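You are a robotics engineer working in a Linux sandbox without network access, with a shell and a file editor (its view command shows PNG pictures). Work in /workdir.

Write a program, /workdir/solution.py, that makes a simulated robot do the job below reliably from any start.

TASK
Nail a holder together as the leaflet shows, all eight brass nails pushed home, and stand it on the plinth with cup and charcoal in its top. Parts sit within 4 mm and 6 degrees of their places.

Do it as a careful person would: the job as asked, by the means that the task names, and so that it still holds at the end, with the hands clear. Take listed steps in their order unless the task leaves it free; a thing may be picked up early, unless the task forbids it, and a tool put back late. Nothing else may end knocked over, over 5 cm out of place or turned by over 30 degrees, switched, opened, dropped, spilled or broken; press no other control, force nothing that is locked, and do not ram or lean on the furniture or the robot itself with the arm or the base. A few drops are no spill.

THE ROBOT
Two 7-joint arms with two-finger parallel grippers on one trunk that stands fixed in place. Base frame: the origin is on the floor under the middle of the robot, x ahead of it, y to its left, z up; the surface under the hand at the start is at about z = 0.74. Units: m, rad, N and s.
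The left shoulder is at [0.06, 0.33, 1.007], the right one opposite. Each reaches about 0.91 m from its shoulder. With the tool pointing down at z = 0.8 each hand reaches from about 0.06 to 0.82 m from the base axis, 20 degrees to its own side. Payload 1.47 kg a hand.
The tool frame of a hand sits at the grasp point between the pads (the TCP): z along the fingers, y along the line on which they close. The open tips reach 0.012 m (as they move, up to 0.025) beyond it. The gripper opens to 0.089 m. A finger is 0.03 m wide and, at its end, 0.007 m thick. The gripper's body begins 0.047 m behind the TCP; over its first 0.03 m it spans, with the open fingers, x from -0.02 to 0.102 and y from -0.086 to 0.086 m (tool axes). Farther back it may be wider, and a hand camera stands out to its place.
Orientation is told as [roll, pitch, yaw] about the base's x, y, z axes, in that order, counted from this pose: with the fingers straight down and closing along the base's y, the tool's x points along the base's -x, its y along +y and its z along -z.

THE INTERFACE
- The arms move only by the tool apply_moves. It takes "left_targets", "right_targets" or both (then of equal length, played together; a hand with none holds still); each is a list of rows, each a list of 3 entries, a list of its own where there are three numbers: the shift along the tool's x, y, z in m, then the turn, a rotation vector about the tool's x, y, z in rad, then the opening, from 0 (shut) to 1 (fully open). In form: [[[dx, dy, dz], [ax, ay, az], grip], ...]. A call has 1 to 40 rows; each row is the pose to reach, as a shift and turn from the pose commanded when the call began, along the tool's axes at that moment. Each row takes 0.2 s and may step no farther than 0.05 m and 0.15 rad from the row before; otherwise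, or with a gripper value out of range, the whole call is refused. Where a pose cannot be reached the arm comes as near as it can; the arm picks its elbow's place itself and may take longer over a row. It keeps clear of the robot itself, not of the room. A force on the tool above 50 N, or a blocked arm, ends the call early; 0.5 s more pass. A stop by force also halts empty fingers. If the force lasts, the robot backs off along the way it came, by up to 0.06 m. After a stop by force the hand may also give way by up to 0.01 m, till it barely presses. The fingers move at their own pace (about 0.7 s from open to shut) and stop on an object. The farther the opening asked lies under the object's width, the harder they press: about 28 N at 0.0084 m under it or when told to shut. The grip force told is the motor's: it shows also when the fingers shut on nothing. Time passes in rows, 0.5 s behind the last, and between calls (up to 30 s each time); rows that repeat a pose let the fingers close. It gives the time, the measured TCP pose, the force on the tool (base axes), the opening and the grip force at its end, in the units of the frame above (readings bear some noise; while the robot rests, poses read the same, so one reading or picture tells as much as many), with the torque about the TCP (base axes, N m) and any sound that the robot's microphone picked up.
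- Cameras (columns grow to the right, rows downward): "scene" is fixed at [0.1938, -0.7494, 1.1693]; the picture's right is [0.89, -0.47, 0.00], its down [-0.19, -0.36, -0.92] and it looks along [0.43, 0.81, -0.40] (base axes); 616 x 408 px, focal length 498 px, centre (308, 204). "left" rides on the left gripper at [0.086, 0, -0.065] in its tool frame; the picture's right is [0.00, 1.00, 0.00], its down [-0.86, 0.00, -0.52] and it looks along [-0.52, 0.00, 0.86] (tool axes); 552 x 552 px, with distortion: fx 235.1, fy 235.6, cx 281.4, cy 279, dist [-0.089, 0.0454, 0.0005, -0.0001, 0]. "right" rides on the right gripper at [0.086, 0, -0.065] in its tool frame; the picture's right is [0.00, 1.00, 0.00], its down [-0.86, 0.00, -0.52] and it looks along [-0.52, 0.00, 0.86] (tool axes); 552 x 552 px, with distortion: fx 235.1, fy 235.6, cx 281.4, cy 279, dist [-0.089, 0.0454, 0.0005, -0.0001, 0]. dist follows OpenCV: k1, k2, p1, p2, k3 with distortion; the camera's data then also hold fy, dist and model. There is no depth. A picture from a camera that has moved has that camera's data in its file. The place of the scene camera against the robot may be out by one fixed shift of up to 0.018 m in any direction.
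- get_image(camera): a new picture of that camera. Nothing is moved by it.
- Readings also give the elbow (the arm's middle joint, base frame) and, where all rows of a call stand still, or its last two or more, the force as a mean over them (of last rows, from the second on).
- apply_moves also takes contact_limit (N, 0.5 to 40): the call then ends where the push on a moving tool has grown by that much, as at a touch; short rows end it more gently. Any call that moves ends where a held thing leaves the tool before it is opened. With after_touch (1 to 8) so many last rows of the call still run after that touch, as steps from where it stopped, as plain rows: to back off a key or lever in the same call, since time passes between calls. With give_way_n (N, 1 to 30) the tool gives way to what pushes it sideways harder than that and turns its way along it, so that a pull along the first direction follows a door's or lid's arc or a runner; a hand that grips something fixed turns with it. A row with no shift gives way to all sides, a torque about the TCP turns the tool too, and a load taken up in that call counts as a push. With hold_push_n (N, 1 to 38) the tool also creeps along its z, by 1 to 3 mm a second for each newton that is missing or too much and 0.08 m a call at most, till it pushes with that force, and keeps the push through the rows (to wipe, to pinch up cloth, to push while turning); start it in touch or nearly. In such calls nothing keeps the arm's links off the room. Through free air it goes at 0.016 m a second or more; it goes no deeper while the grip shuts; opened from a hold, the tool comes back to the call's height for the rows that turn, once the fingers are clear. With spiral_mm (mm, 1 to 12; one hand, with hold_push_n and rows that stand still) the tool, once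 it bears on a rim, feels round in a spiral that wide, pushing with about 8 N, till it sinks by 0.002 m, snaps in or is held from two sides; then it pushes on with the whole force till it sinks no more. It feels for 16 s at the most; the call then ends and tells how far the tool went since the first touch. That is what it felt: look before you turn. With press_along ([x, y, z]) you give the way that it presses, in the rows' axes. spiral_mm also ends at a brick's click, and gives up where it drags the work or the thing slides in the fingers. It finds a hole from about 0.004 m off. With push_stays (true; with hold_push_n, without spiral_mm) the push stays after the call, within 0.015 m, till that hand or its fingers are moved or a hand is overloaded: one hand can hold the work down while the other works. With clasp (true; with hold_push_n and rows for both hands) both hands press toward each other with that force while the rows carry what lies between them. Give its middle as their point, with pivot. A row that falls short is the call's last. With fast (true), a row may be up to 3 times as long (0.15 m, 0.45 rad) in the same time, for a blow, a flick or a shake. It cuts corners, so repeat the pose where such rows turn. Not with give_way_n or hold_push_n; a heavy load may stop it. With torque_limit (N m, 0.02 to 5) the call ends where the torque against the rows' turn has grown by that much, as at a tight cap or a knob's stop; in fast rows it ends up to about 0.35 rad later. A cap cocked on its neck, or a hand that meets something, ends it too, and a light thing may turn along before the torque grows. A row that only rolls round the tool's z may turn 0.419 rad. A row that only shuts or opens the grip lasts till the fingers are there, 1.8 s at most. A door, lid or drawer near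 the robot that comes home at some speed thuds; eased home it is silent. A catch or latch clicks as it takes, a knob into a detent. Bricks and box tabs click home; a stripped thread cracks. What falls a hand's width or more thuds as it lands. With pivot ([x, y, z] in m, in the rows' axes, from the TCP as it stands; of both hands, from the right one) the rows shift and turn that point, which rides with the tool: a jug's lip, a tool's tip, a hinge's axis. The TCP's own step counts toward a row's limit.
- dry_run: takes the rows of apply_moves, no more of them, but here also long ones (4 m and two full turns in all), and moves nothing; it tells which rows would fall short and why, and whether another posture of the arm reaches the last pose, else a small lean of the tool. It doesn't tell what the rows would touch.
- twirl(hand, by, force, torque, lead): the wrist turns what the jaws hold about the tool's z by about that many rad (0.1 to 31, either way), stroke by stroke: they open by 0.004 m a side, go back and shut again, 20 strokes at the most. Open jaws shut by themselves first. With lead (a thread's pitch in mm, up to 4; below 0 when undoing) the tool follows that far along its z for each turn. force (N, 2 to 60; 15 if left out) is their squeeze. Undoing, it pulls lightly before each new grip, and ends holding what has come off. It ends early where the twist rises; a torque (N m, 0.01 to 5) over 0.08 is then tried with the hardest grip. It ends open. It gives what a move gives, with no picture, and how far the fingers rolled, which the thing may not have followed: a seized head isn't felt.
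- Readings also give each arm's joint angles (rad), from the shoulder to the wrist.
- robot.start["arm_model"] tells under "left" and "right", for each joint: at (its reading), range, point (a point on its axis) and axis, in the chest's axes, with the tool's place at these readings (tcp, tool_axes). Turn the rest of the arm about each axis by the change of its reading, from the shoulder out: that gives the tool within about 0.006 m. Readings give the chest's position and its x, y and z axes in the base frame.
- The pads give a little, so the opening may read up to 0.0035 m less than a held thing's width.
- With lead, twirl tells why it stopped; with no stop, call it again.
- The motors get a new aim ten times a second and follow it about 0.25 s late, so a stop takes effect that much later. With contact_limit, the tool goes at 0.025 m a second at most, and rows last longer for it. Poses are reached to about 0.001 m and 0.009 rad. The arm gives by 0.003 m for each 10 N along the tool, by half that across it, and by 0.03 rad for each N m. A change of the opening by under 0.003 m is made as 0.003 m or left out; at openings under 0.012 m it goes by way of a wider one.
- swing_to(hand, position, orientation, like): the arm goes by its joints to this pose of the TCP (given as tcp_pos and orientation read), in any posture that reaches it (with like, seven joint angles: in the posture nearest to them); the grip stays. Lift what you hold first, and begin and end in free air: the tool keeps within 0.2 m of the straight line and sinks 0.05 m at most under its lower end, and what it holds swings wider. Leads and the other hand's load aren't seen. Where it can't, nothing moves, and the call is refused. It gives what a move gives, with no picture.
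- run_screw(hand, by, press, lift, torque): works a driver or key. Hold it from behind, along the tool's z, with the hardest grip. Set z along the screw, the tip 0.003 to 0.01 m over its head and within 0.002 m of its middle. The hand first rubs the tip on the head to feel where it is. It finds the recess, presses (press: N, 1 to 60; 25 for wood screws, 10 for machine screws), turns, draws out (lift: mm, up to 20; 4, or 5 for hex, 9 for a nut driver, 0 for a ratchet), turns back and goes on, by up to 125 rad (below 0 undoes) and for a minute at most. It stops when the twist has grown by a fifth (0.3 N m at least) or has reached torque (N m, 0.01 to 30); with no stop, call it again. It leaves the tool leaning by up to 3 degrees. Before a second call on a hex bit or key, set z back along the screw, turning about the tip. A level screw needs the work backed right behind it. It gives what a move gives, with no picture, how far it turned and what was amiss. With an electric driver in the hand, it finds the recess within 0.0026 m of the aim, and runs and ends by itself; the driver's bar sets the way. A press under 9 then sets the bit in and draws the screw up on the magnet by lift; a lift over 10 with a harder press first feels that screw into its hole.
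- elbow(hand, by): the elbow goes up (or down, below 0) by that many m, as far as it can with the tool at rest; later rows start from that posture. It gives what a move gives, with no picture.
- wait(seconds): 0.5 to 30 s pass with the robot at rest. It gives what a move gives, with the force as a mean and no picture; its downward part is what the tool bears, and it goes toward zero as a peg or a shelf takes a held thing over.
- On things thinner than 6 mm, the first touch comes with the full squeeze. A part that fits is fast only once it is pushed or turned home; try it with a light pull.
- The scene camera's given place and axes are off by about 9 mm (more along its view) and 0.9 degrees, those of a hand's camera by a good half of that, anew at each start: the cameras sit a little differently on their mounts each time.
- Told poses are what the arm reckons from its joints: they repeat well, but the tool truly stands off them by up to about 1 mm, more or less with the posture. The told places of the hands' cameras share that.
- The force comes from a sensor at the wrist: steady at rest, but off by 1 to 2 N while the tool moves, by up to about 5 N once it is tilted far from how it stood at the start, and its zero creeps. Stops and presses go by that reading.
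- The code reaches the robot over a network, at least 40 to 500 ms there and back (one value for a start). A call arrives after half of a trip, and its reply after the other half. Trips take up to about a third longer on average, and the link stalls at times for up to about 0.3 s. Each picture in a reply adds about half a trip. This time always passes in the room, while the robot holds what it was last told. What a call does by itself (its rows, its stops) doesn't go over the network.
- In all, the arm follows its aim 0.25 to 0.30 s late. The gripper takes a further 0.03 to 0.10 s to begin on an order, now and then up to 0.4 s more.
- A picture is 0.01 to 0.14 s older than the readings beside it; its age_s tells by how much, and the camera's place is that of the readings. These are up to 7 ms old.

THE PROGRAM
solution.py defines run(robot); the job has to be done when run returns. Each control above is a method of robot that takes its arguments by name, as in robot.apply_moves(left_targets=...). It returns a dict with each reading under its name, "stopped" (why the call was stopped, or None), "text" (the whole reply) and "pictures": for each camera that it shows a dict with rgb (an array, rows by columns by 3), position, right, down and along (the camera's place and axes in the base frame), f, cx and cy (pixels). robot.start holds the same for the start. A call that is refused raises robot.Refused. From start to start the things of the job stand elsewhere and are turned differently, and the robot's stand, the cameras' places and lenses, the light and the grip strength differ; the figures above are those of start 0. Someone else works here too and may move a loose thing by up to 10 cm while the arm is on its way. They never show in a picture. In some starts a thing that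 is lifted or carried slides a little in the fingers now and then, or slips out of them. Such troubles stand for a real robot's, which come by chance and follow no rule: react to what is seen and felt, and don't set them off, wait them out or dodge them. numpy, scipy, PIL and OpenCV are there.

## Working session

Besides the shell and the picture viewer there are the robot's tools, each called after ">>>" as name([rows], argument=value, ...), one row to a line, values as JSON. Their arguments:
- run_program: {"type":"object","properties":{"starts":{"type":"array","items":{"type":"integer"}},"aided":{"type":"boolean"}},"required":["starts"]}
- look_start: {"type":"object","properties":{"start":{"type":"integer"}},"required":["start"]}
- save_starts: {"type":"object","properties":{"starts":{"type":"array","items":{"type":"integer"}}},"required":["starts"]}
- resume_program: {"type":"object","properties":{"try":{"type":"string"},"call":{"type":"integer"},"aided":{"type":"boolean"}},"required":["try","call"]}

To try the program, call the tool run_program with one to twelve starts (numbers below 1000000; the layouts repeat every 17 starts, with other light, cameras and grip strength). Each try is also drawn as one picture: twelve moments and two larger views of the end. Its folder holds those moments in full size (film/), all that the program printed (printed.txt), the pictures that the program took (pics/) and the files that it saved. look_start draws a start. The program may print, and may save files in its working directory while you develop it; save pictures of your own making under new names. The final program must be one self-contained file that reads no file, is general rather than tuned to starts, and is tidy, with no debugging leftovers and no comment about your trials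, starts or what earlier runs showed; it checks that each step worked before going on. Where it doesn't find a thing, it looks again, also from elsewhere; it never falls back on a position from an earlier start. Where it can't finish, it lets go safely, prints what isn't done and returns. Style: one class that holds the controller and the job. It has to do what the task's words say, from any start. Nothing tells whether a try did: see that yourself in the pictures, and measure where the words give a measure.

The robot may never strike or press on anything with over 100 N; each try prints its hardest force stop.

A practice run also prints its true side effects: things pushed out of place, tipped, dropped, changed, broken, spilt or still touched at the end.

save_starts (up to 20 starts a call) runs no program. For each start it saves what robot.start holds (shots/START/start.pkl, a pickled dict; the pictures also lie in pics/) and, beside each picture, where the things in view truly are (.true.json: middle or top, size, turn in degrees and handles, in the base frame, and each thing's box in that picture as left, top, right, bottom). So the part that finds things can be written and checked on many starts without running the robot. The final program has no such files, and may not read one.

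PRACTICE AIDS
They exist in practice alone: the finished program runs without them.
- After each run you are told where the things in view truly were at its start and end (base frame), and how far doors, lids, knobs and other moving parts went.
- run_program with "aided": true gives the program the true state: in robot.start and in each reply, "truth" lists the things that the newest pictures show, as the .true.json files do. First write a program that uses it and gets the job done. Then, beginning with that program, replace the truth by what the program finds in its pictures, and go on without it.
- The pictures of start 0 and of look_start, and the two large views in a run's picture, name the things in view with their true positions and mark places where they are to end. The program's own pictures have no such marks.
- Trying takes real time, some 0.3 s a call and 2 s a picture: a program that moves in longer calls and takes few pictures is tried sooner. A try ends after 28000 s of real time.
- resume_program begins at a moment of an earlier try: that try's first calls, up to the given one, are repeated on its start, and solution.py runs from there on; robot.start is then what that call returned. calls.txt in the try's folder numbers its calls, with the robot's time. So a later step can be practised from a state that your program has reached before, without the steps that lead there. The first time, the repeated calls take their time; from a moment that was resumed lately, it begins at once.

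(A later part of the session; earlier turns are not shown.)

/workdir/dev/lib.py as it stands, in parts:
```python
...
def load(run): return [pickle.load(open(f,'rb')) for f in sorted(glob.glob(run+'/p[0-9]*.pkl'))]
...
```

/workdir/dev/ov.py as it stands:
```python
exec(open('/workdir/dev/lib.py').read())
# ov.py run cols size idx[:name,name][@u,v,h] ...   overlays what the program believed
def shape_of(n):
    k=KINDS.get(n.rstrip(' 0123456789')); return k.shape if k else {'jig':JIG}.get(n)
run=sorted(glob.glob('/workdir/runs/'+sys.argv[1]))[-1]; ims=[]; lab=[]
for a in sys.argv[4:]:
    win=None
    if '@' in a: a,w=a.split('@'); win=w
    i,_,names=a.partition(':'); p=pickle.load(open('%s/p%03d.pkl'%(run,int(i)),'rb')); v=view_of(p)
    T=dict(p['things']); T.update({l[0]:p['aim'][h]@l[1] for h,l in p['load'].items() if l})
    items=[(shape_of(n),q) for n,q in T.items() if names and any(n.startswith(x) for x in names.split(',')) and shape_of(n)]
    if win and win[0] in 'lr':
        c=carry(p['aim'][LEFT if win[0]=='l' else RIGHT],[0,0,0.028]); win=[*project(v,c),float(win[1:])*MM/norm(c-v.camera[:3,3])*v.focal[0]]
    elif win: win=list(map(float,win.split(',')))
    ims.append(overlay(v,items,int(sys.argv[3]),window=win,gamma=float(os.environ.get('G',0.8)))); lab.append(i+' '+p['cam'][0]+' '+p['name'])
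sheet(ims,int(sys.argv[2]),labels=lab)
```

```bash
cd /workdir && cat > dev/home.py <<'EOF'
import pickle,sys,glob,re
for run in sys.argv[1:]:
    print('==',run)
    for f in sorted(glob.glob('/workdir/runs/%s/p[0-9]*.pkl'%run)):
        p=pickle.load(open(f,'rb')); i=int(f[-7:-4])
        if p['name'].startswith('take') and ('trough' in p['things'] and p['things']['trough'][2,2]>0.9 or 'holder' in p['things'] and p['things']['holder'][2,2]>0.99):
            print(i,[(t['centre'],t.get('tilt'),t.get('foot_top_z')) for t in p['truth'] or [] if 'nail' in t['name'] and t['centre'][2]>0.8])
    print([l.split()[4:5]+l.split()[-1:] for l in open('/workdir/runs/%s/log.txt'%run) if 'pressed to' in l])
EOF
python3 dev/home.py 024_start18 024_start24 024_start27 024_start30 026_start18 026_start24 026_start27 026_start30; grep -n "snap" runs/026_start30/log.txt | cut -c1-200 | head; dev/P 026_start30 100 200
```

```text
== 024_start18
64 [([0.533, 0.212, 0.828], 4, [0.817, 0.839]), ([0.633, 0.204, 0.835], 4, [0.823, 0.846]), ([0.633, 0.287, 0.834], 4, [0.823, 0.845]), ([0.533, 0.279, 0.828], 4, [0.817, 0.839])]
[['4.2214', 'True'], ['4.7533', 'True'], ['4.5225', 'True'], ['4.5516', 'True'], ['3.5561', 'True'], ['3.6869', 'True'], ['3.1979', 'True']]
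== 024_start24
42 [([0.433, 0.062, 0.828], 4, [0.817, 0.839]), ([0.433, 0.129, 0.828], 4, [0.817, 0.839]), ([0.533, 0.054, 0.834], 4, [0.823, 0.846]), ([0.533, 0.136, 0.834], 4, [0.823, 0.845])]
[['4.4203', 'True'], ['4.8841', 'True'], ['4.8007', 'True'], ['5.0132', 'True'], ['1.4619', 'True'], ['9.4432', 'False'], ['-9.624', 'False']]
== 024_start27
44 [([0.533, 0.129, 0.828], 4, [0.817, 0.839]), ([0.633, 0.053, 0.834], 4, [0.823, 0.845]), ([0.533, 0.061, 0.828], 4, [0.817, 0.839]), ([0.633, 0.137, 0.835], 3, [0.824, 0.846])]
[['3.399', 'True'], ['3.4347', 'True'], ['3.3972', 'True'], ['3.9149', 'True'], ['0.2615', 'False'], ['-11.1364', 'False']]
== 024_start30
42 [([0.533, 0.329, 0.828], 4, [0.817, 0.839]), ([0.533, 0.262, 0.828], 4, [0.817, 0.839]), ([0.633, 0.254, 0.835], 4, [0.823, 0.846]), ([0.633, 0.337, 0.835], 3, [0.823, 0.846])]
94 [([0.634, 0.186, 0.834], 3, [0.823, 0.845]), ([0.534, 0.111, 0.828], 4, [0.817, 0.839]), ([0.534, 0.178, 0.828], 4, [0.817, 0.839]), ([0.634, 0.103, 0.834], 4, [0.823, 0.845])]
[['3.7605', 'True'], ['3.8523', 'True'], ['4.3075', 'True'], ['3.2937', 'True'], ['11.6782', 'False'], ['10.5477', 'False'], ['9.867', 'False'], ['8.154', 'False'], ['2.8435', 'True'], ['4.2321', 'True'], ['3.3658', 'True'], ['4.1359', 'True']]
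== 026_start18
56 [([0.533, 0.212, 0.828], 4, [0.817, 0.839]), ([0.632, 0.204, 0.836], 4, [0.825, 0.847]), ([0.633, 0.287, 0.834], 4, [0.823, 0.846]), ([0.533, 0.279, 0.828], 4, [0.817, 0.84])]
[['4.0249', 'True'], ['4.5486', 'True'], ['5.2294', 'True'], ['4.1878', 'True'], ['11.0087', 'False'], ['11.2608', 'False'], ['10.9808', 'False'], ['10.8097', 'False'], ['11.0814', 'False']]
== 026_start24
45 [([0.433, 0.062, 0.829], 4, [0.818, 0.84]), ([0.433, 0.129, 0.828], 4, [0.817, 0.839]), ([0.532, 0.054, 0.836], 4, [0.825, 0.847]), ([0.532, 0.137, 0.836], 4, [0.825, 0.847])]
78 [([0.434, -0.088, 0.828], 4, [0.817, 0.839]), ([0.534, -0.096, 0.834], 4, [0.823, 0.845]), ([0.434, -0.021, 0.828], 4, [0.817, 0.839]), ([0.534, -0.013, 0.834], 4, [0.823, 0.845])]
[['4.9897', 'True'], ['4.3884', 'False'], ['4.694', 'False'], ['4.5942', 'False'], ['5.9498', 'True'], ['5.9711', 'True'], ['3.9721', 'True'], ['3.7299', 'True'], ['3.9199', 'True'], ['3.9492', 'True']]
== 026_start27
48 [([0.533, 0.129, 0.829], 4, [0.818, 0.84]), ([0.633, 0.054, 0.834], 4, [0.823, 0.845]), ([0.533, 0.061, 0.829], 4, [0.818, 0.841]), ([0.633, 0.137, 0.834], 4, [0.823, 0.845])]
[['4.7301', 'True'], ['4.3083', 'True'], ['3.7932', 'False'], ['3.738', 'False'], ['3.7378', 'False'], ['3.7752', 'False'], ['3.7812', 'False'], ['3.918', 'False'], ['11.5945', 'False'], ['11.5899', 'False'], ['11.1755', 'False'], ['11.0909', 'False'], ['10.9292', 'False'], ['11.2757', 'False']]
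== 026_start30
51 [([0.533, 0.33, 0.83], 4, [0.818, 0.841]), ([0.533, 0.262, 0.828], 4, [0.817, 0.839]), ([0.633, 0.254, 0.835], 4, [0.823, 0.846]), ([0.633, 0.338, 0.834], 4, [0.823, 0.845])]
115 [([0.634, 0.187, 0.834], 4, [0.823, 0.845]), ([0.534, 0.112, 0.828], 4, [0.817, 0.839]), ([0.534, 0.179, 0.828], 4, [0.817, 0.839]), ([0.633, 0.104, 0.835], 4, [0.824, 0.846])]
[['3.6999', 'False'], ['3.9058', 'False'], ['3.6593', 'False'], ['5.6194', 'True'], ['4.0745', 'False'], ['3.881', 'False'], ['4.1198', 'False'], ['3.7648', 'False'], ['3.4347', 'False'], ['3.4597', 'False'], ['3.6856', 'True'], ['3.9612', 'True'], ['5.0528', 'True'], ['2.9052', 'True']]
167:#110 232s   . move l <[532.2 262 859.4] [-1.7 -3.5 15.2]> e [0.1 1 6.5] F [-5.3 1.7 12.2] w 8.8 28.1 heard: snap
348:#221 410s   . move l <[530.9 328.3 864.5] [-1.9 3.3 150]> e [0.9 -0.5 4.5] F [-1.9 -0.6 8.4] w 0 21.9 heard: snap stops so far: 2, the hardest at 52 N
401:#258 475s   . move l <[631 252.8 866.5] [-0.7 3.8 179.9]> e [2.2 0.2 6.1] F [-0.1 -0.2 9] w 8.8 27.9 heard: snap stops so far: 2, the hardest at 52 N
552:#350 622s   . move l <[630.7 337.1 865.6] [0.5 4 180]> e [2.3 -0.3 8.4] F [-1.1 0 12.1] w 8.8 28.1 heard: snap stops so far: 2, the hardest at 52 N
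882:#578 1097s   . move l <[531 110.9 862.9] [-0.2 -3.7 0]> e [1.4 -0.9 5.6] F [-1.4 0.1 9.5] w 0 21.5 heard: snap stops so far: 2, the hardest at 52 N
966:#638 1208s   . move l <[531.3 178.3 862.6] [-0.1 3.8 179.7]> e [1.6 -1.1 5.1] F [-0.4 -0.2 8.5] w 0 22 heard: snap stops so far: 2, the hardest at 52 N
1055:#701 1326s   . move l <[630.7 103.1 869.6] [0.1 4.1 -179.6]> e [0.6 -1 6.1] F [0.2 -0.4 8.9] w 0 22.1 heard: snap stops so far: 2, the hardest at 52 N
1178:#797 1535s   . move l <[631 186.6 868.5] [0.2 4.1 180]> e [1.3 -0.7 7.1] F [-2 -1 11] w 0 22.1 heard: snap stops so far: 2, the hardest at 52 N
#111 4.9:-1N(-0.1,-0.3|-0,-0) 4.4:4N(-0.2,-0.2|2,-0) 2.5:7N(-0.1,-0.2|3,-0) 0.6:8N(-0.1,-0.2|4,-1) SNAP -0.6:11N(0.1,-0.1|5,-2) => pushed to [0.2802 0.0824 15.6342] [0.2
#134 5.2:0N(-0.1,-0.6|-0,0) 5.1:6N(-0.4,-0.1|1,-1) 3.6:9N(-0.4,0.1|2,-1) 3.6:13N(-0.4,-0.0|4,-1) 3.6:19N(-0.3,-0.0|7,-2) 3.5:25N(-0.3,-0.0|9,-3) 3.4:31N(-0.4,-0.0|12,-3) 3.3:37N(-0.4,0.1|15,-4) 3.4:42N(-0.3,-0.0|15,-4) 4.1:4N(-1.5,0.3|2,-1) 3.9:8N(-1.4,0.2|2,-1) 3.8:13N(-1.3,0.2|2,-0) 3.7:18N(-1.2,0.1|3,-1) 3.6:23N(-1.1,-0.0|4,-0) 3.3:28N(-0.7,0.5|4,-1) 3.3:33N(-0.6,0.5|5,-0) 3.2:39N(-0.6,0.5|8,-1) 3.2:44N(-0.5,0.5|8,-1) => pressed
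#157 3.8:0N(0.1,-0.4|0,0) 3.6:6N(-0.2,-0.3|2,-0) 3.5:12N(-0.3,-0.2|5,-2) 3.5:18N(-0.3,-0.1|8,-3) 3.4:24N(-0.3,-0.1|10,-3) 3.4:30N(-0.3,-0.1|13,-4) 3.3:36N(-0.3,-0.0|15,-6) 3.3:41N(-0.3,-0.0|16,-6) 3.8:4N(-0.9,0.5|3,-1) 3.7:8N(-0.9,0.1|3,0) 3.5:14N(-0.9,0.2|5,-1) 3.5:19N(-0.8,0.2|5,-1) 3.4:24N(-0.8,0.3|6,-1) 3.3:30N(-0.7,0.2|9,-1) 3.3:35N(-0.6,0.2|9,-1) 3.4:41N(-0.6,0.2|12,-2) 3.4:46N(-0.5,0.1|13,-1) => pressed
#172 3.9:1N(-0.3,-0.6|-0,0) 3.7:6N(-0.6,-0.4|1,-1) 3.6:11N(-0.6,-0.3|3,-2) 3.5:17N(-0.6,-0.3|5,-2) 3.4:23N(-0.6,-0.2|8,-4) 3.4:28N(-0.5,-0.2|9,-4) 3.3:34N(-0.5,-0.2|11,-6) 3.3:40N(-0.5,-0.1|13,-7) 3.2:45N(-0.3,0.2|14,-7) => pressed
```

```bash
cd /workdir && dev/L 026_start30 800 905 200 | sed 's/stops so far.*//' | grep -v "swing"
```

```text
#800 1542s move l <[629.1 186.5 895.4] [0 3.6 -179.9]> e [-0.1 0.1 -0.3] F [0.2 -0.4 0.9] w 88.7 0.1 
#802 1547s move l <[557.4 144.8 864.8] [-0.5 -0 180]> e [0.1 0.1 -0.3] F [0.3 -0.3 0.8] w 88.7 0 
#803 1547s pic 115 l take<fetch
#803 1547s refit holder 0.7713 <[584 145.4 801.6] [0.6 0.1 0.1]> by [0.738 0.4953 -0.6051] [-0.0727 -0.0432 0.1409] 7
#804 1549s move l <[557.5 144.8 864.9] [-0.5 -0 180]> e [-0.5 -0.4 0.4] F [0.3 -0.4 0.8] w 88.7 0.1 
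#805 1552s move l <[558.3 144.9 824.7] [-0.5 -0 180]> e [0.3 -0.3 0.2] F [0.1 -0.3 0.8] w 88.7 0.1 
#806 1553s move l <[558.3 145 825] [-0.5 -0 180]> e [0.3 -0.2 0.5] F [-0.3 -0.2 2.2] w 80.8 28.5 
#807 1558s move l <[558.3 145.8 924.8] [-0.5 -0.1 180]> e [0.3 0.6 0.3] F [0.1 -0.3 -1.2] w 80.8 28.1 
#808 1558s pic 116 l hand_over<fetch
#808 1558s refit holder 0.7207 <[583.7 145.5 901.2] [0.4 0.2 0]> by [-0.2529 0.5353 0.1418] [-0.1558 -0.0898 -0.0629] 12
#809 1561s move r <[457.3 -312 907.1] [-46.8 -62.3 133.2]> e [0.1 0.5 -0.6] F [-0.3 -1.6 0] w 22 0.1 
#811 1565s move l <[558.5 145.5 939.5] [-0.5 -0.2 -180]> e [0.5 0.3 0] F [0.1 0.2 -1] w 80.8 28.1 
#815 1571s pic 117 r hand_over<fetch
#816 1573s move r <[472.5 -312.9 946.3] [-25 -42.3 132.5]> e [0.7 -0.2 -0.5] F [-0.2 -1.5 0.1] w 22 0 
#817 1573s pic 118 r hand_over<fetch
#817 1573s refit holder 0.6896 <[492.1 -199.2 870.1] [20.7 -43.7 -76.4]> by [0.2496 -0.5503 -0.2518] [-0.1667 -0.1956 0.026] 11
#818 1576s move r <[472.8 -313 947.9] [-25 -42.2 132.5]> e [0 -0.3 0.5] F [-0.1 -1.3 0] w 22 0 
#819 1580s move r <[466.7 -264.5 903.6] [-25 -42.3 132.5]> e [0.4 -0 -0.2] F [-0.3 -1.3 0.1] w 22 0.1 
#820 1580s move r <[466.9 -264.5 903.6] [-25 -42.3 132.4]> e [0.6 -0 -0.2] F [0.4 -1 0.2] w 7.6 28.5 
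#821 1582s move l <[475.9 -168.7 867.8] [-21.3 44 103.3]> e [-0 -0 -0] F [0.3 -0.2 1.3] w 88.7 0 
#822 1583s move l <[440.5 -130.2 914.3] [-21.3 44 103.3]> e [-0.3 0.2 -0.4] F [0.4 -0.2 0.8] w 88.7 0.1 
#826 1593s move r <[572.9 4.6 940.9] [-4.7 -0.3 80.5]> e [0.4 -0.2 -0.4] F [-0.3 -1 -1.7] w 7.6 27.8 
#827 1593s pic 119 r place<persist
#827 1593s refit holder 0.6976 <[616 -1.7 873.9] [-30.8 -89.6 -68.9]> by [-0.0349 -0.2154 2.3338] [-0.1715 -0.0093 0.1819] 11
#828 1593s pic 120 r inspect<place
#831 1599s pic 121 l look<inspect
#831 1599s refit holder 0.7124 <[614.7 -2.1 874.9] [-65.5 -89.1 -33.8]> by [0.0436 0.8908 -0.8075] [-0.609 -0.152 -0.3409] 23
#833 1606s refit plinth 0.7408 <[614.8 -2.4 740.6] [0 0 80.4]> by [-0.4054 -0.306 0.5392] [0.0024 0.0602 0.0923] 8
#834 1607s move r <[572.1 4.6 938.8] [-5.6 0.3 80]> e [0.1 -0.2 0.9] F [-0.3 -1 -1.4] w 7.6 27.5 
#835 1611s move r <[572 4.9 900] [-5.7 0.2 80]> e [0 0.1 4.6] F [-1.7 -1.5 5.5] w 7.6 27.5 
#836 1612s move r <[572.1 4.9 900.1] [-5.6 0.2 80]> e [0.1 0.1 0.1] F [-0.1 -1.1 0.5] w 7.6 28.4 
#837 1613s move r <[572 4.9 900] [-5.6 0.3 80]> e [0 0.1 0] F [-0.3 -1.2 0.2] w 22 0.1 
#838 1616s move r <[565.6 6.1 969.5] [-5.6 0.2 80]> e [0.2 -0 -0.2] F [-0.3 -1.2 0.2] w 22 0 
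#839 1618s move r <[565.6 6.1 969.7] [-5.7 0.2 80]> e [0.2 -0 0] F [-0.4 -1.2 0.2] w 88.7 0.2 
#840 1618s pic 122 r place<persist
#840 1618s refit plinth 0.6998 <[614.4 -2.2 741] [0 0 80.2]> by [-0.3905 0.15 0.3444] [0.0046 -0.026 -0.1514] 11
#840 1618s sits holder 0.7683 <[-0.9 0.4 -0.9] [-0.3 0 -0.1]>
#840 1618s === STATE 840 after stand the holder on the plinth
#840 1618s === STEP hang the cup in the holder
#840 1618s fetch cup right 0.0 g14 right 0.4 g14
#843 1627s move r <[613.3 -116.5 821.6] [0 -0.1 90.1]> e [-0.1 0.6 0.8] F [-0.5 -1 0.2] w 88.7 0.2 
#844 1627s pic 123 r take<fetch
#844 1627s refit cup 0.7019 <[613.7 -115.7 739.4] [0 0 0.5]> by [0.2883 1.4113 -0.6196] [0.0071 0.0017 0.4832] 10
#845 1629s move r <[613.8 -115.5 820.7] [-0.1 -0.1 90.6]> e [0.1 0.2 0.5] F [-0.5 -1 0.2] w 88.7 0.1 
#846 1632s move r <[613.2 -116.1 780.2] [0 -0.1 90.6]> e [-0.5 -0.4 -0] F [-0.2 -1 0.3] w 88.7 0.1 
#847 1633s move r <[613.3 -116.1 780.6] [-0.1 -0.1 90.6]> e [-0.4 -0.4 0.4] F [-0.4 -1.2 1.2] w 83.5 28.2 
#848 1636s move r <[613.5 -115.8 840.6] [-0.1 -0.1 90.6]> e [-0.2 -0.1 0.4] F [-0.5 -1 -0.1] w 83.5 27.7 
#849 1638s move r <[613.1 -115.9 865.4] [0 -0.1 90.6]> e [-0.6 -0.2 0.2] F [-0.3 -0.9 -0.2] w 83.5 27.8 
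#852 1644s move r <[614.3 -3.2 968.8] [-0.1 -0 169.7]> e [-0.7 0 -0.7] F [-0.4 -1 -0.3] w 83.5 27.8 
#853 1644s pic 124 r place<persist
#853 1644s refit cup 0.7492 <[614.5 -3 928.4] [-0.2 -0.1 79.8]> by [0.5311 -0.1168 -0.7806] [-0.0234 0.2214 -0.0963] 9
#853 1644s refit holder 0.6434 <[615.1 -2.7 836.6] [-159.1 -90 59.3]> by [0.3905 0.4497 0.056] [-0.0203 0.0634 0.1978] 13
#854 1647s move r <[614.7 -2.9 963.8] [-0.1 0.1 169.7]> e [-0.4 -0.1 0.1] F [-0.2 -1 0] w 83.5 27.7 
#855 1650s move r <[614.9 -2.8 909.4] [0 0 170.2]> e [-0.2 0 13.2] F [-0.4 -1.4 0.8] w 83.5 28 
#856 1652s move r <[614.8 -3.1 963.6] [0 0 170.2]> e [-0.3 -0.3 -0.1] F [-0.3 -1.2 0.1] w 83.5 27.7 
#856 1652s TROUBLE the cup doesn't come to rest where it should 
#856 1652s === STATE 856 trouble
#857 1653s move r <[614.8 -3.3 987.9] [0 -0.1 170.2]> e [-0.3 -0.5 -0.8] F [-0.2 -1.2 -0.2] w 83.5 28.5 
#859 1657s pic 125 r inspect<recover
#861 1664s move l <[342.3 -181 1051.4] [46.9 -11.1 -139.7]> e [-0 -0.4 0.6] F [0.4 -0.6 1.2] w 88.7 0.1 
#862 1664s pic 126 l look<inspect
#862 1664s refit cup 0.6831 <[418.9 -300.5 914.6] [0.9 0.7 45.5]> by [-0.5044 0.8228 4.74] [-0.6749 -0.9161 -0.3281] 11
#862 1664s fetch cup right 0.0 g88 right 1.0 g88
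#863 1668s move l <[335.3 -168 1054.8] [46.9 -11.2 -139.7]> e [-0.1 0.2 -0.8] F [0.6 -0.3 1.2] w 88.7 0.2 
#866 1675s move r <[614.8 -2 974] [-0.6 0.7 169.7]> e [-0.1 0.5 0.5] F [0 -1.1 0.2] w 83.5 27.6 
#867 1675s pic 127 r place<persist
#867 1675s refit cup 0.7672 <[615 -2.1 928.6] [-0.9 0.1 79.8]> by [0.0258 -0.1635 0.2294] [-0.0092 0.8804 0.3422] 7
#867 1675s refit holder 0.6703 <[614.8 -2.9 836.4] [-90.9 -89.9 -9]> by [-0.2518 -0.2482 -0.2374] [0.0206 0.0959 -0.0104] 12
#868 1678s move r <[615.7 -2.6 968.2] [-0.7 -0.3 169.7]> e [0.3 0.5 -0.3] F [-0.2 -0.8 0.1] w 83.5 27.6 
#869 1682s move r <[615.9 -3 909.6] [-0.5 -0 170.2]> e [0.5 0.1 8.6] F [-0.5 -1 1] w 83.5 28.1 
#870 1683s move r <[616 -3 909.6] [-0.5 -0 170.2]> e [0.6 0.1 0] F [-0.3 -0.9 0.6] w 83.5 28.1 
#871 1684s move r <[615.4 -2.9 909.4] [-0.6 -0.5 170.2]> e [-0 0.2 -0.2] F [-0.2 -1 0.3] w 88.7 0.1 
#872 1687s move r <[615.4 -2.9 959.6] [-0.6 -0.5 170.2]> e [-0 0.2 0] F [-0.2 -0.9 0.4] w 88.7 0.1 
#873 1687s pic 128 r place<persist
#873 1687s refit holder 0.7299 <[615.6 -2.8 836.6] [-83 -89.9 -17.1]> by [0.7392 0.1557 0.2397] [0.0251 0.0353 -0.2034] 9
#873 1687s sits cup 0.7156 <[-0.5 0.7 -0.1] [0.6 -0.3 0.2]>
#873 1687s === STATE 873 after hang the cup in the holder
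#873 1687s === STEP lay the charcoal in the cup
#873 1687s fetch charcoal right 0.4 g3 right 1.9 g3
#876 1696s move r <[760.5 -185.6 814.8] [0.1 8.1 -168]> e [0.1 -0.1 0.7] F [-0.6 -0.9 0.5] w 88.7 0 
#877 1696s pic 129 r take<fetch
#877 1696s refit charcoal 0.7583 <[763.3 -184.9 747.2] [-0 0 8.8]> by [-0.3796 -0.1516 -1.0488] [-0.0299 0.0007 -3.1364] 18
#878 1698s move r <[760.7 -185.2 813.3] [0.1 8.1 -171.1]> e [0.7 0.2 0.2] F [-0.1 -0.8 0.1] w 43.6 0.1 
#879 1701s move r <[760.1 -185.3 772.9] [0.1 8.1 -171.1]> e [0.1 0.1 -0.2] F [-0.3 -0.9 0.2] w 43.6 0.1 
#880 1702s move r <[760.1 -185.3 773.1] [0.1 8.1 -171.1]> e [0.1 0.1 0] F [-0.3 -0.9 0.3] w 32.8 24.3 
#881 1704s move r <[760.5 -185.5 813.1] [0.1 8.1 -171.1]> e [0.5 -0.1 0] F [-0.2 -0.8 0.1] w 32.8 24.5 
#882 1706s move r <[750.8 -186.8 814.9] [0.1 8.1 -171.1]> e [0.3 0.6 -0.8] F [-0.3 -0.9 -0.2] w 32.8 24.9 
#885 1712s move r <[614.8 -6.3 955.3] [-0.9 8.1 -100.1]> e [0.1 0.3 0.7] F [-0.5 -1.2 0.1] w 32.8 24.8 
#886 1712s pic 130 r place<persist
#886 1712s refit charcoal 0.9422 <[614.5 -4.2 926.6] [0.8 1.6 80.1]> by [-1.7071 -0.2564 2.6288] [-0.0007 -1.7302 -0.034] 11
#886 1712s refit cup 0.8151 <[615.4 -3.6 862.4] [0.9 -0.4 80.7]> by [0.5711 -0.4621 -0.7972] [0.0985 0.0644 0.5733] 7
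#887 1713s move r <[616 -6.3 952.2] [-0.5 10.1 -99.3]> e [0.2 0.5 0.6] F [-0.5 -0.8 0.2] w 32.8 24.7 
#888 1717s move r <[616.1 -6.6 916.6] [-0.6 10.1 -99.3]> e [0.3 0.2 0] F [-0.3 -0.9 0.1] w 32.8 25.1 
#889 1718s move r <[616 -6.6 916.7] [-0.6 10.1 -99.3]> e [0.2 0.2 0.1] F [-0.2 -0.9 0.1] w 32.8 24.7 
#890 1719s move r <[616.1 -6.6 916.7] [-1.1 10.2 -99.4]> e [0.3 0.2 0.1] F [-0.3 -0.9 0.4] w 35.6 0 
#891 1722s move r <[615.6 -6.8 971.7] [-1.1 10.2 -99.4]> e [-0.2 -0 0.1] F [-0.4 -1.2 0.2] w 35.6 0 
#892 1723s move r <[615.9 -6.6 971.6] [-1.1 10.2 -99.4]> e [0.1 0.2 0] F [-0.1 -1.1 0.1] w 88.7 0 
#893 1723s pic 131 r place<persist
#893 1723s refit cup 0.7382 <[615.4 -4 862.5] [0.9 -0.3 80.7]> by [-0.0205 -0.4363 0.0701] [-0.0071 -0.0002 0.0028] 9
#893 1723s sits charcoal 0.7757 <[1.1 0.1 -0.6] [-0 0.1 0]>
#893 1723s === STATE 893 after lay the charcoal in the cup
```

```bash
cd /workdir && dev/L 026_start18 376 394 200 | grep -v "swing"; echo; dev/L 026_start18 545 567 200 | grep -v swing; echo;  dev/L 026_start18 268 280 200 | grep -v swing
```

```text
#376 793s pic 63 r place<persist
#376 793s base 0.8123 <[-0.6 -0 0] [-0.1 0.1 -0.1]>
#376 793s sits trough 0.731 <[0.7 -1 2.1] [-0.1 0.8 0.1]>
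#376 793s === STATE 376 after turn it over into bay B
#376 793s === STEP lay keyhole panel 2 on
#376 793s fetch keyhole panel 2 left 0.1 g1 left 0.0 g1
#378 796s pic 64 l take<fetch
#378 796s refit keyhole panel 2 0.8702 <[701.9 436.1 763.8] [0 0 28.5]> by [-0.1504 -0.0295 -0.2708] [0.0029 0.0681 -0.0392] 5
#379 798s move l <[680.8 424.8 815.9] [0 0 -151.5]> e [0 0.1 -0.1] F [0.3 -0.6 0.2] w 88.9 0
#380 801s move l <[681 425 775.5] [0 0 -151.5]> e [0.2 0.3 -0.5] F [0.2 -0.8 0.3] w 88.9 0
#381 802s move l <[681.1 425 775.9] [0 0 -151.5]> e [0.3 0.3 -0.1] F [0.2 -0.7 0.6] w 81.5 28.2
#382 804s move l <[680.4 424.7 815.6] [0 0 -151.5]> e [-0.4 0 -0.4] F [0.1 -0.8 -0.5] w 81.5 28
#386 813s move l <[559.2 94.6 869.9] [0 3.6 -179.9]> e [0 0.2 0.4] F [0.6 -0.7 0] w 81.5 28.1
#387 813s pic 65 l place<persist
#387 813s refit keyhole panel 2 0.8569 <[583.7 94.8 859.2] [-0 -3.3 0.2]> by [0.2211 -0.1924 0.1588] [-0.0185 -0.3178 -0.0922] 5
#387 813s base 0.7598 <[-0.2 0.5 0.1] [-0 -0 0.1]>
#388 814s move l <[559.1 94.9 865.7] [-0.2 4 180]> e [0.3 0.1 1] F [0.5 -0.8 -0.4] w 81.5 27.8
#389 817s move l <[558.6 94.4 848.4] [-0.1 4.4 -179.8]> e [-0.2 -0.4 11.2] F [0.3 -1.2 1.2] w 80.5 28.1 stopped in row 9 (left hand): CONTACT
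#390 818s move l <[559.5 94.4 848.6] [0.2 4 -179.7]> e [0.7 -0.4 0.2] F [0.4 -2.2 0.6] w 80.5 27.8
#391 819s move l <[559.1 95.3 848.2] [0 3.9 -179.9]> e [0.3 0.5 -0.2] F [0.5 -0.8 0.4] w 88.9 0
#392 822s move l <[559.1 94.8 898.4] [0 3.9 -179.9]> e [0.3 0 -0] F [0.5 -0.9 0.1] w 88.9 0.1
#393 822s pic 66 l place<persist
#393 822s base 0.6919 <[-0.4 0.5 -0.2] [-0 -0 0.1]>
#393 822s sits keyhole panel 2 0.3528 <[-0.5 -0.3 1.5] [-0.2 -0.4 -1.1]>
#393 822s refit keyhole panel 2 0.8623 <[590.7 94.3 838.4] [0.1 -5.6 -1.4]> by [8.2287 -0.2732 3.1421] [0.1992 -1.606 -0.3589] 6
#393 822s TROUBLE the keyhole panel 2 doesn't sit in its place 
#393 822s === STATE 393 trouble

#548 1094s move r <[451.4 60.7 821.7] [-0.1 -0 148.5]> e [0.4 0.4 0.3] F [0.1 0.1 -0.1] w 88.6 0.1
#549 1094s pic 80 r take<fetch
#549 1094s refit nail 6 0.9468 <[460.1 54.8 744.9] [90 0 57.9]> by [-0.6889 0.5601 0.4487] [-0.0112 -0.0174 -0.5118] True
#550 1096s move r <[450.7 61.5 821.6] [-0.1 0 147.8]> e [0.4 0.6 -0.2] F [0.2 -0.2 -0.2] w 15 0
#551 1100s move r <[450.3 61.3 765.1] [-0.1 0 147.8]> e [-0 0.4 1.8] F [-0.1 0 0.3] w 15 0.1 stopped in row 11 (right hand): CONTACT
#552 1101s move r <[450.3 61.3 765] [-0.1 0 147.8]> e [-0 0.4 -0.1] F [0.1 0.1 -0.2] w 8.8 28.1
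#553 1104s move r <[450.4 61.6 807] [-0.1 0 147.8]> e [0.1 0.7 0.2] F [-0.1 0 -0.4] w 8.8 28.3
#554 1107s move l <[399.5 450.3 989.9] [-0 -0 -45.1]> e [-0.5 0.3 -0.1] F [0.2 -0.2 0.3] w 14.3 0.1
#555 1109s move r <[426.7 36.9 819.2] [-0.1 0 147.8]> e [-0.4 -0.8 0.5] F [-0.1 0.6 -0.2] w 8.8 27.8
#555 1109s refused 3 <[427.1 -12.2 879.2] [-19.5 48.4 -90.5]> [0.173 0.2605 0.2101 2.1598 1.0003 1.0831 -1.9994]
#559 1120s move l <[372.8 75.3 974.6] [45 -27.2 -180]> e [0.1 0.4 0] F [1.2 -2.7 1.2] w 14.3 0.1
#560 1120s pic 81 l hand_over<fetch
#561 1122s move l <[429.2 53.4 921.9] [45 -27.2 179.9]> e [-0.2 -0.3 0.8] F [1 -2.7 1.3] w 14.3 0.1
#562 1122s pic 82 l hand_over<fetch
#562 1122s refit nail 6 0.8726 <[420.3 9.9 876.6] [55.7 -33 169.2]> by [0.2292 0.3983 0.674] [5.4585 -30.6671 -0.7531] True
#563 1125s move l <[456.7 56.5 901.6] [69.8 -42.3 146.4]> e [-0.1 0.3 -0] F [-0.3 -2.8 1.5] w 14.3 0
#564 1128s move l <[436.5 36.8 894.4] [69.5 -42.1 146.8]> e [0.3 -0.4 0.3] F [0.2 -2.6 3.4] w 14.3 0.1
#565 1129s move l <[437.2 37.7 894.5] [69.4 -42.1 146.9]> e [1 0.5 0.4] F [1.8 -1.6 2.4] w 0 22.1
#566 1130s move l <[436.4 37.5 894.6] [69.4 -42.1 146.9]> e [0.2 0.3 0.5] F [0.2 -3.4 1.8] w 14 0
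#566 1130s TROUBLE the left hand missed the nail 6 
#566 1130s === STATE 566 trouble
#566 1130s aside nail 6 right 0 427
#567 1137s move l <[436.4 111.4 969] [69.4 -42 147]> e [0.2 -0.1 0.6] F [0 -3.3 1.6] w 14 0

#268 564s move l <[424.2 6.6 765.2] [-0.1 0.1 169.1]> e [0.3 -0.1 -0.1] F [0.2 -0.4 -0.1] w 8.8 27.7
#269 566s move l <[424.1 6.4 805.5] [-0.1 0.1 169.1]> e [0.2 -0.3 -0.3] F [0.1 -0.4 -0.1] w 8.8 27.6
#270 569s move r <[420 -299.8 960.1] [-0.2 -0 135]> e [0 0.2 0.1] F [0.5 -0.2 -0.1] w 14 0
#273 573s pic 48 r hand_over<fetch
#274 575s move r <[409.6 -36.5 857] [69.9 -6.4 -2.4]> e [0 0.1 -0.2] F [0.4 -0.4 0.1] w 14 0.1
#275 575s pic 49 r hand_over<fetch
#275 575s refit fallen nail 9 0.8744 <[431 19.5 839.2] [76.5 -15.8 -34.8]> by [0.4103 0.8851 0.9483] [0.1377 7.2051 -0.0783] True
#276 577s move r <[416.6 -38.8 859.4] [69.6 -4 3.9]> e [-0.4 0.2 -0] F [0.4 -0.5 0.3] w 14 0.1
#277 580s move r <[415.9 -11.4 849.3] [69.6 -3.9 3.8]> e [0.2 0.5 -0] F [0.5 -0.5 0.1] w 14 0
#278 581s move r <[416.2 -12.9 849.8] [69.6 -4 3.8]> e [0.5 -1 0.5] F [0.6 -3.2 0.8] w 0 22
#279 582s move r <[416.2 -11.4 849.5] [69.6 -4 4.3]> e [0.5 0.5 0.2] F [0.4 -0.4 -0.1] w 14 0.2
#279 582s TROUBLE the right hand missed the fallen nail 9 
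#279 582s === STATE 279 trouble
#280 586s move r <[393.4 -63 870.7] [69.5 -4 4.2]> e [-0.5 0.4 -0.3] F [0.2 -0.7 -0.3] w 14 0.1
```

```bash
cd /workdir && cat dev/nt.py; R=0.08 python3 dev/nt.py 026_start18 48 49 50 81 82 83 | cut -c1-250; python3 dev/ov.py 026_start18 4 380 48:fallen@l30 49:fallen@l30 "81:nail 6@r30" "82:nail 6@r30"; dev/G 026_start18 279 300; dev/G 026_start18 566 620
```

```text
exec(open('/workdir/dev/lib.py').read())
# nt.py run idx... : true nails near the tool
for i in map(int,sys.argv[2:]):
    p=pickle.load(open('/workdir/runs/%s/p%03d.pkl'%(sys.argv[1],i),'rb'))
    for t in p['truth']:
        if 'dome' in t['name'] and norm(t['centre']-p['tool'][:3,3])<float(os.environ.get('R',0.14)): print(i,p['name'],(carry(inverse(p['tool']),t['centre'])/MM).round(1),t['centre'],'tilt',t.get('tilt'),'yaw',t['yaw'])
49 hand_over<fetch [-12.3   0.8  56.2] [0.426, 0.016, 0.84] tilt 101 yaw 65.0
82 hand_over<fetch [10.8 -0.7 53.8] [0.421, 0.016, 0.882] tilt 138 yaw -66.0
#279 582s TROUBLE the right hand missed the fallen nail 9 
#282 592s fetch fallen nail 9 left 0.0 g420 right 1.0 g20 left 0.1 g0
#287 606s refit fallen nail 9 0.82 <[396 22.8 834.4] [70.8 6.3 25.2]> by[-0.42 0.09 -1.71] [0.41 -11.14 -0.39] True
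#294 622s refused 3 <[411.7 -26.7 885.2] [-46.8 62 -133.2]> [-0.38 0.25 0.66 2.41 1.43 1.08 -2.20]
#300 636s refit fallen nail 9 0.93 <[413.1 9.3 889.4] [-132.7 62.1 133.6]> by[0.50 -0.13 -0.54] [0 -0 0] True
#566 1130s TROUBLE the left hand missed the nail 6 
#566 1130s aside nail 6 right 0 427Traceback (most recent call last):
  File "/workdir/dev/nt.py", line 4, in <module>
    p=pickle.load(open('/workdir/runs/%s/p%03d.pkl'%(sys.argv[1],i),'rb'))
                  ~~~~^^^^^^^^^^^^^^^^^^^^^^^^^^^^^^^^^^^^^^^^^^^^^^^^^^^
FileNotFoundError: [Errno 2] No such file or directory: '/workdir/runs/026_start18/p083.pkl'
```

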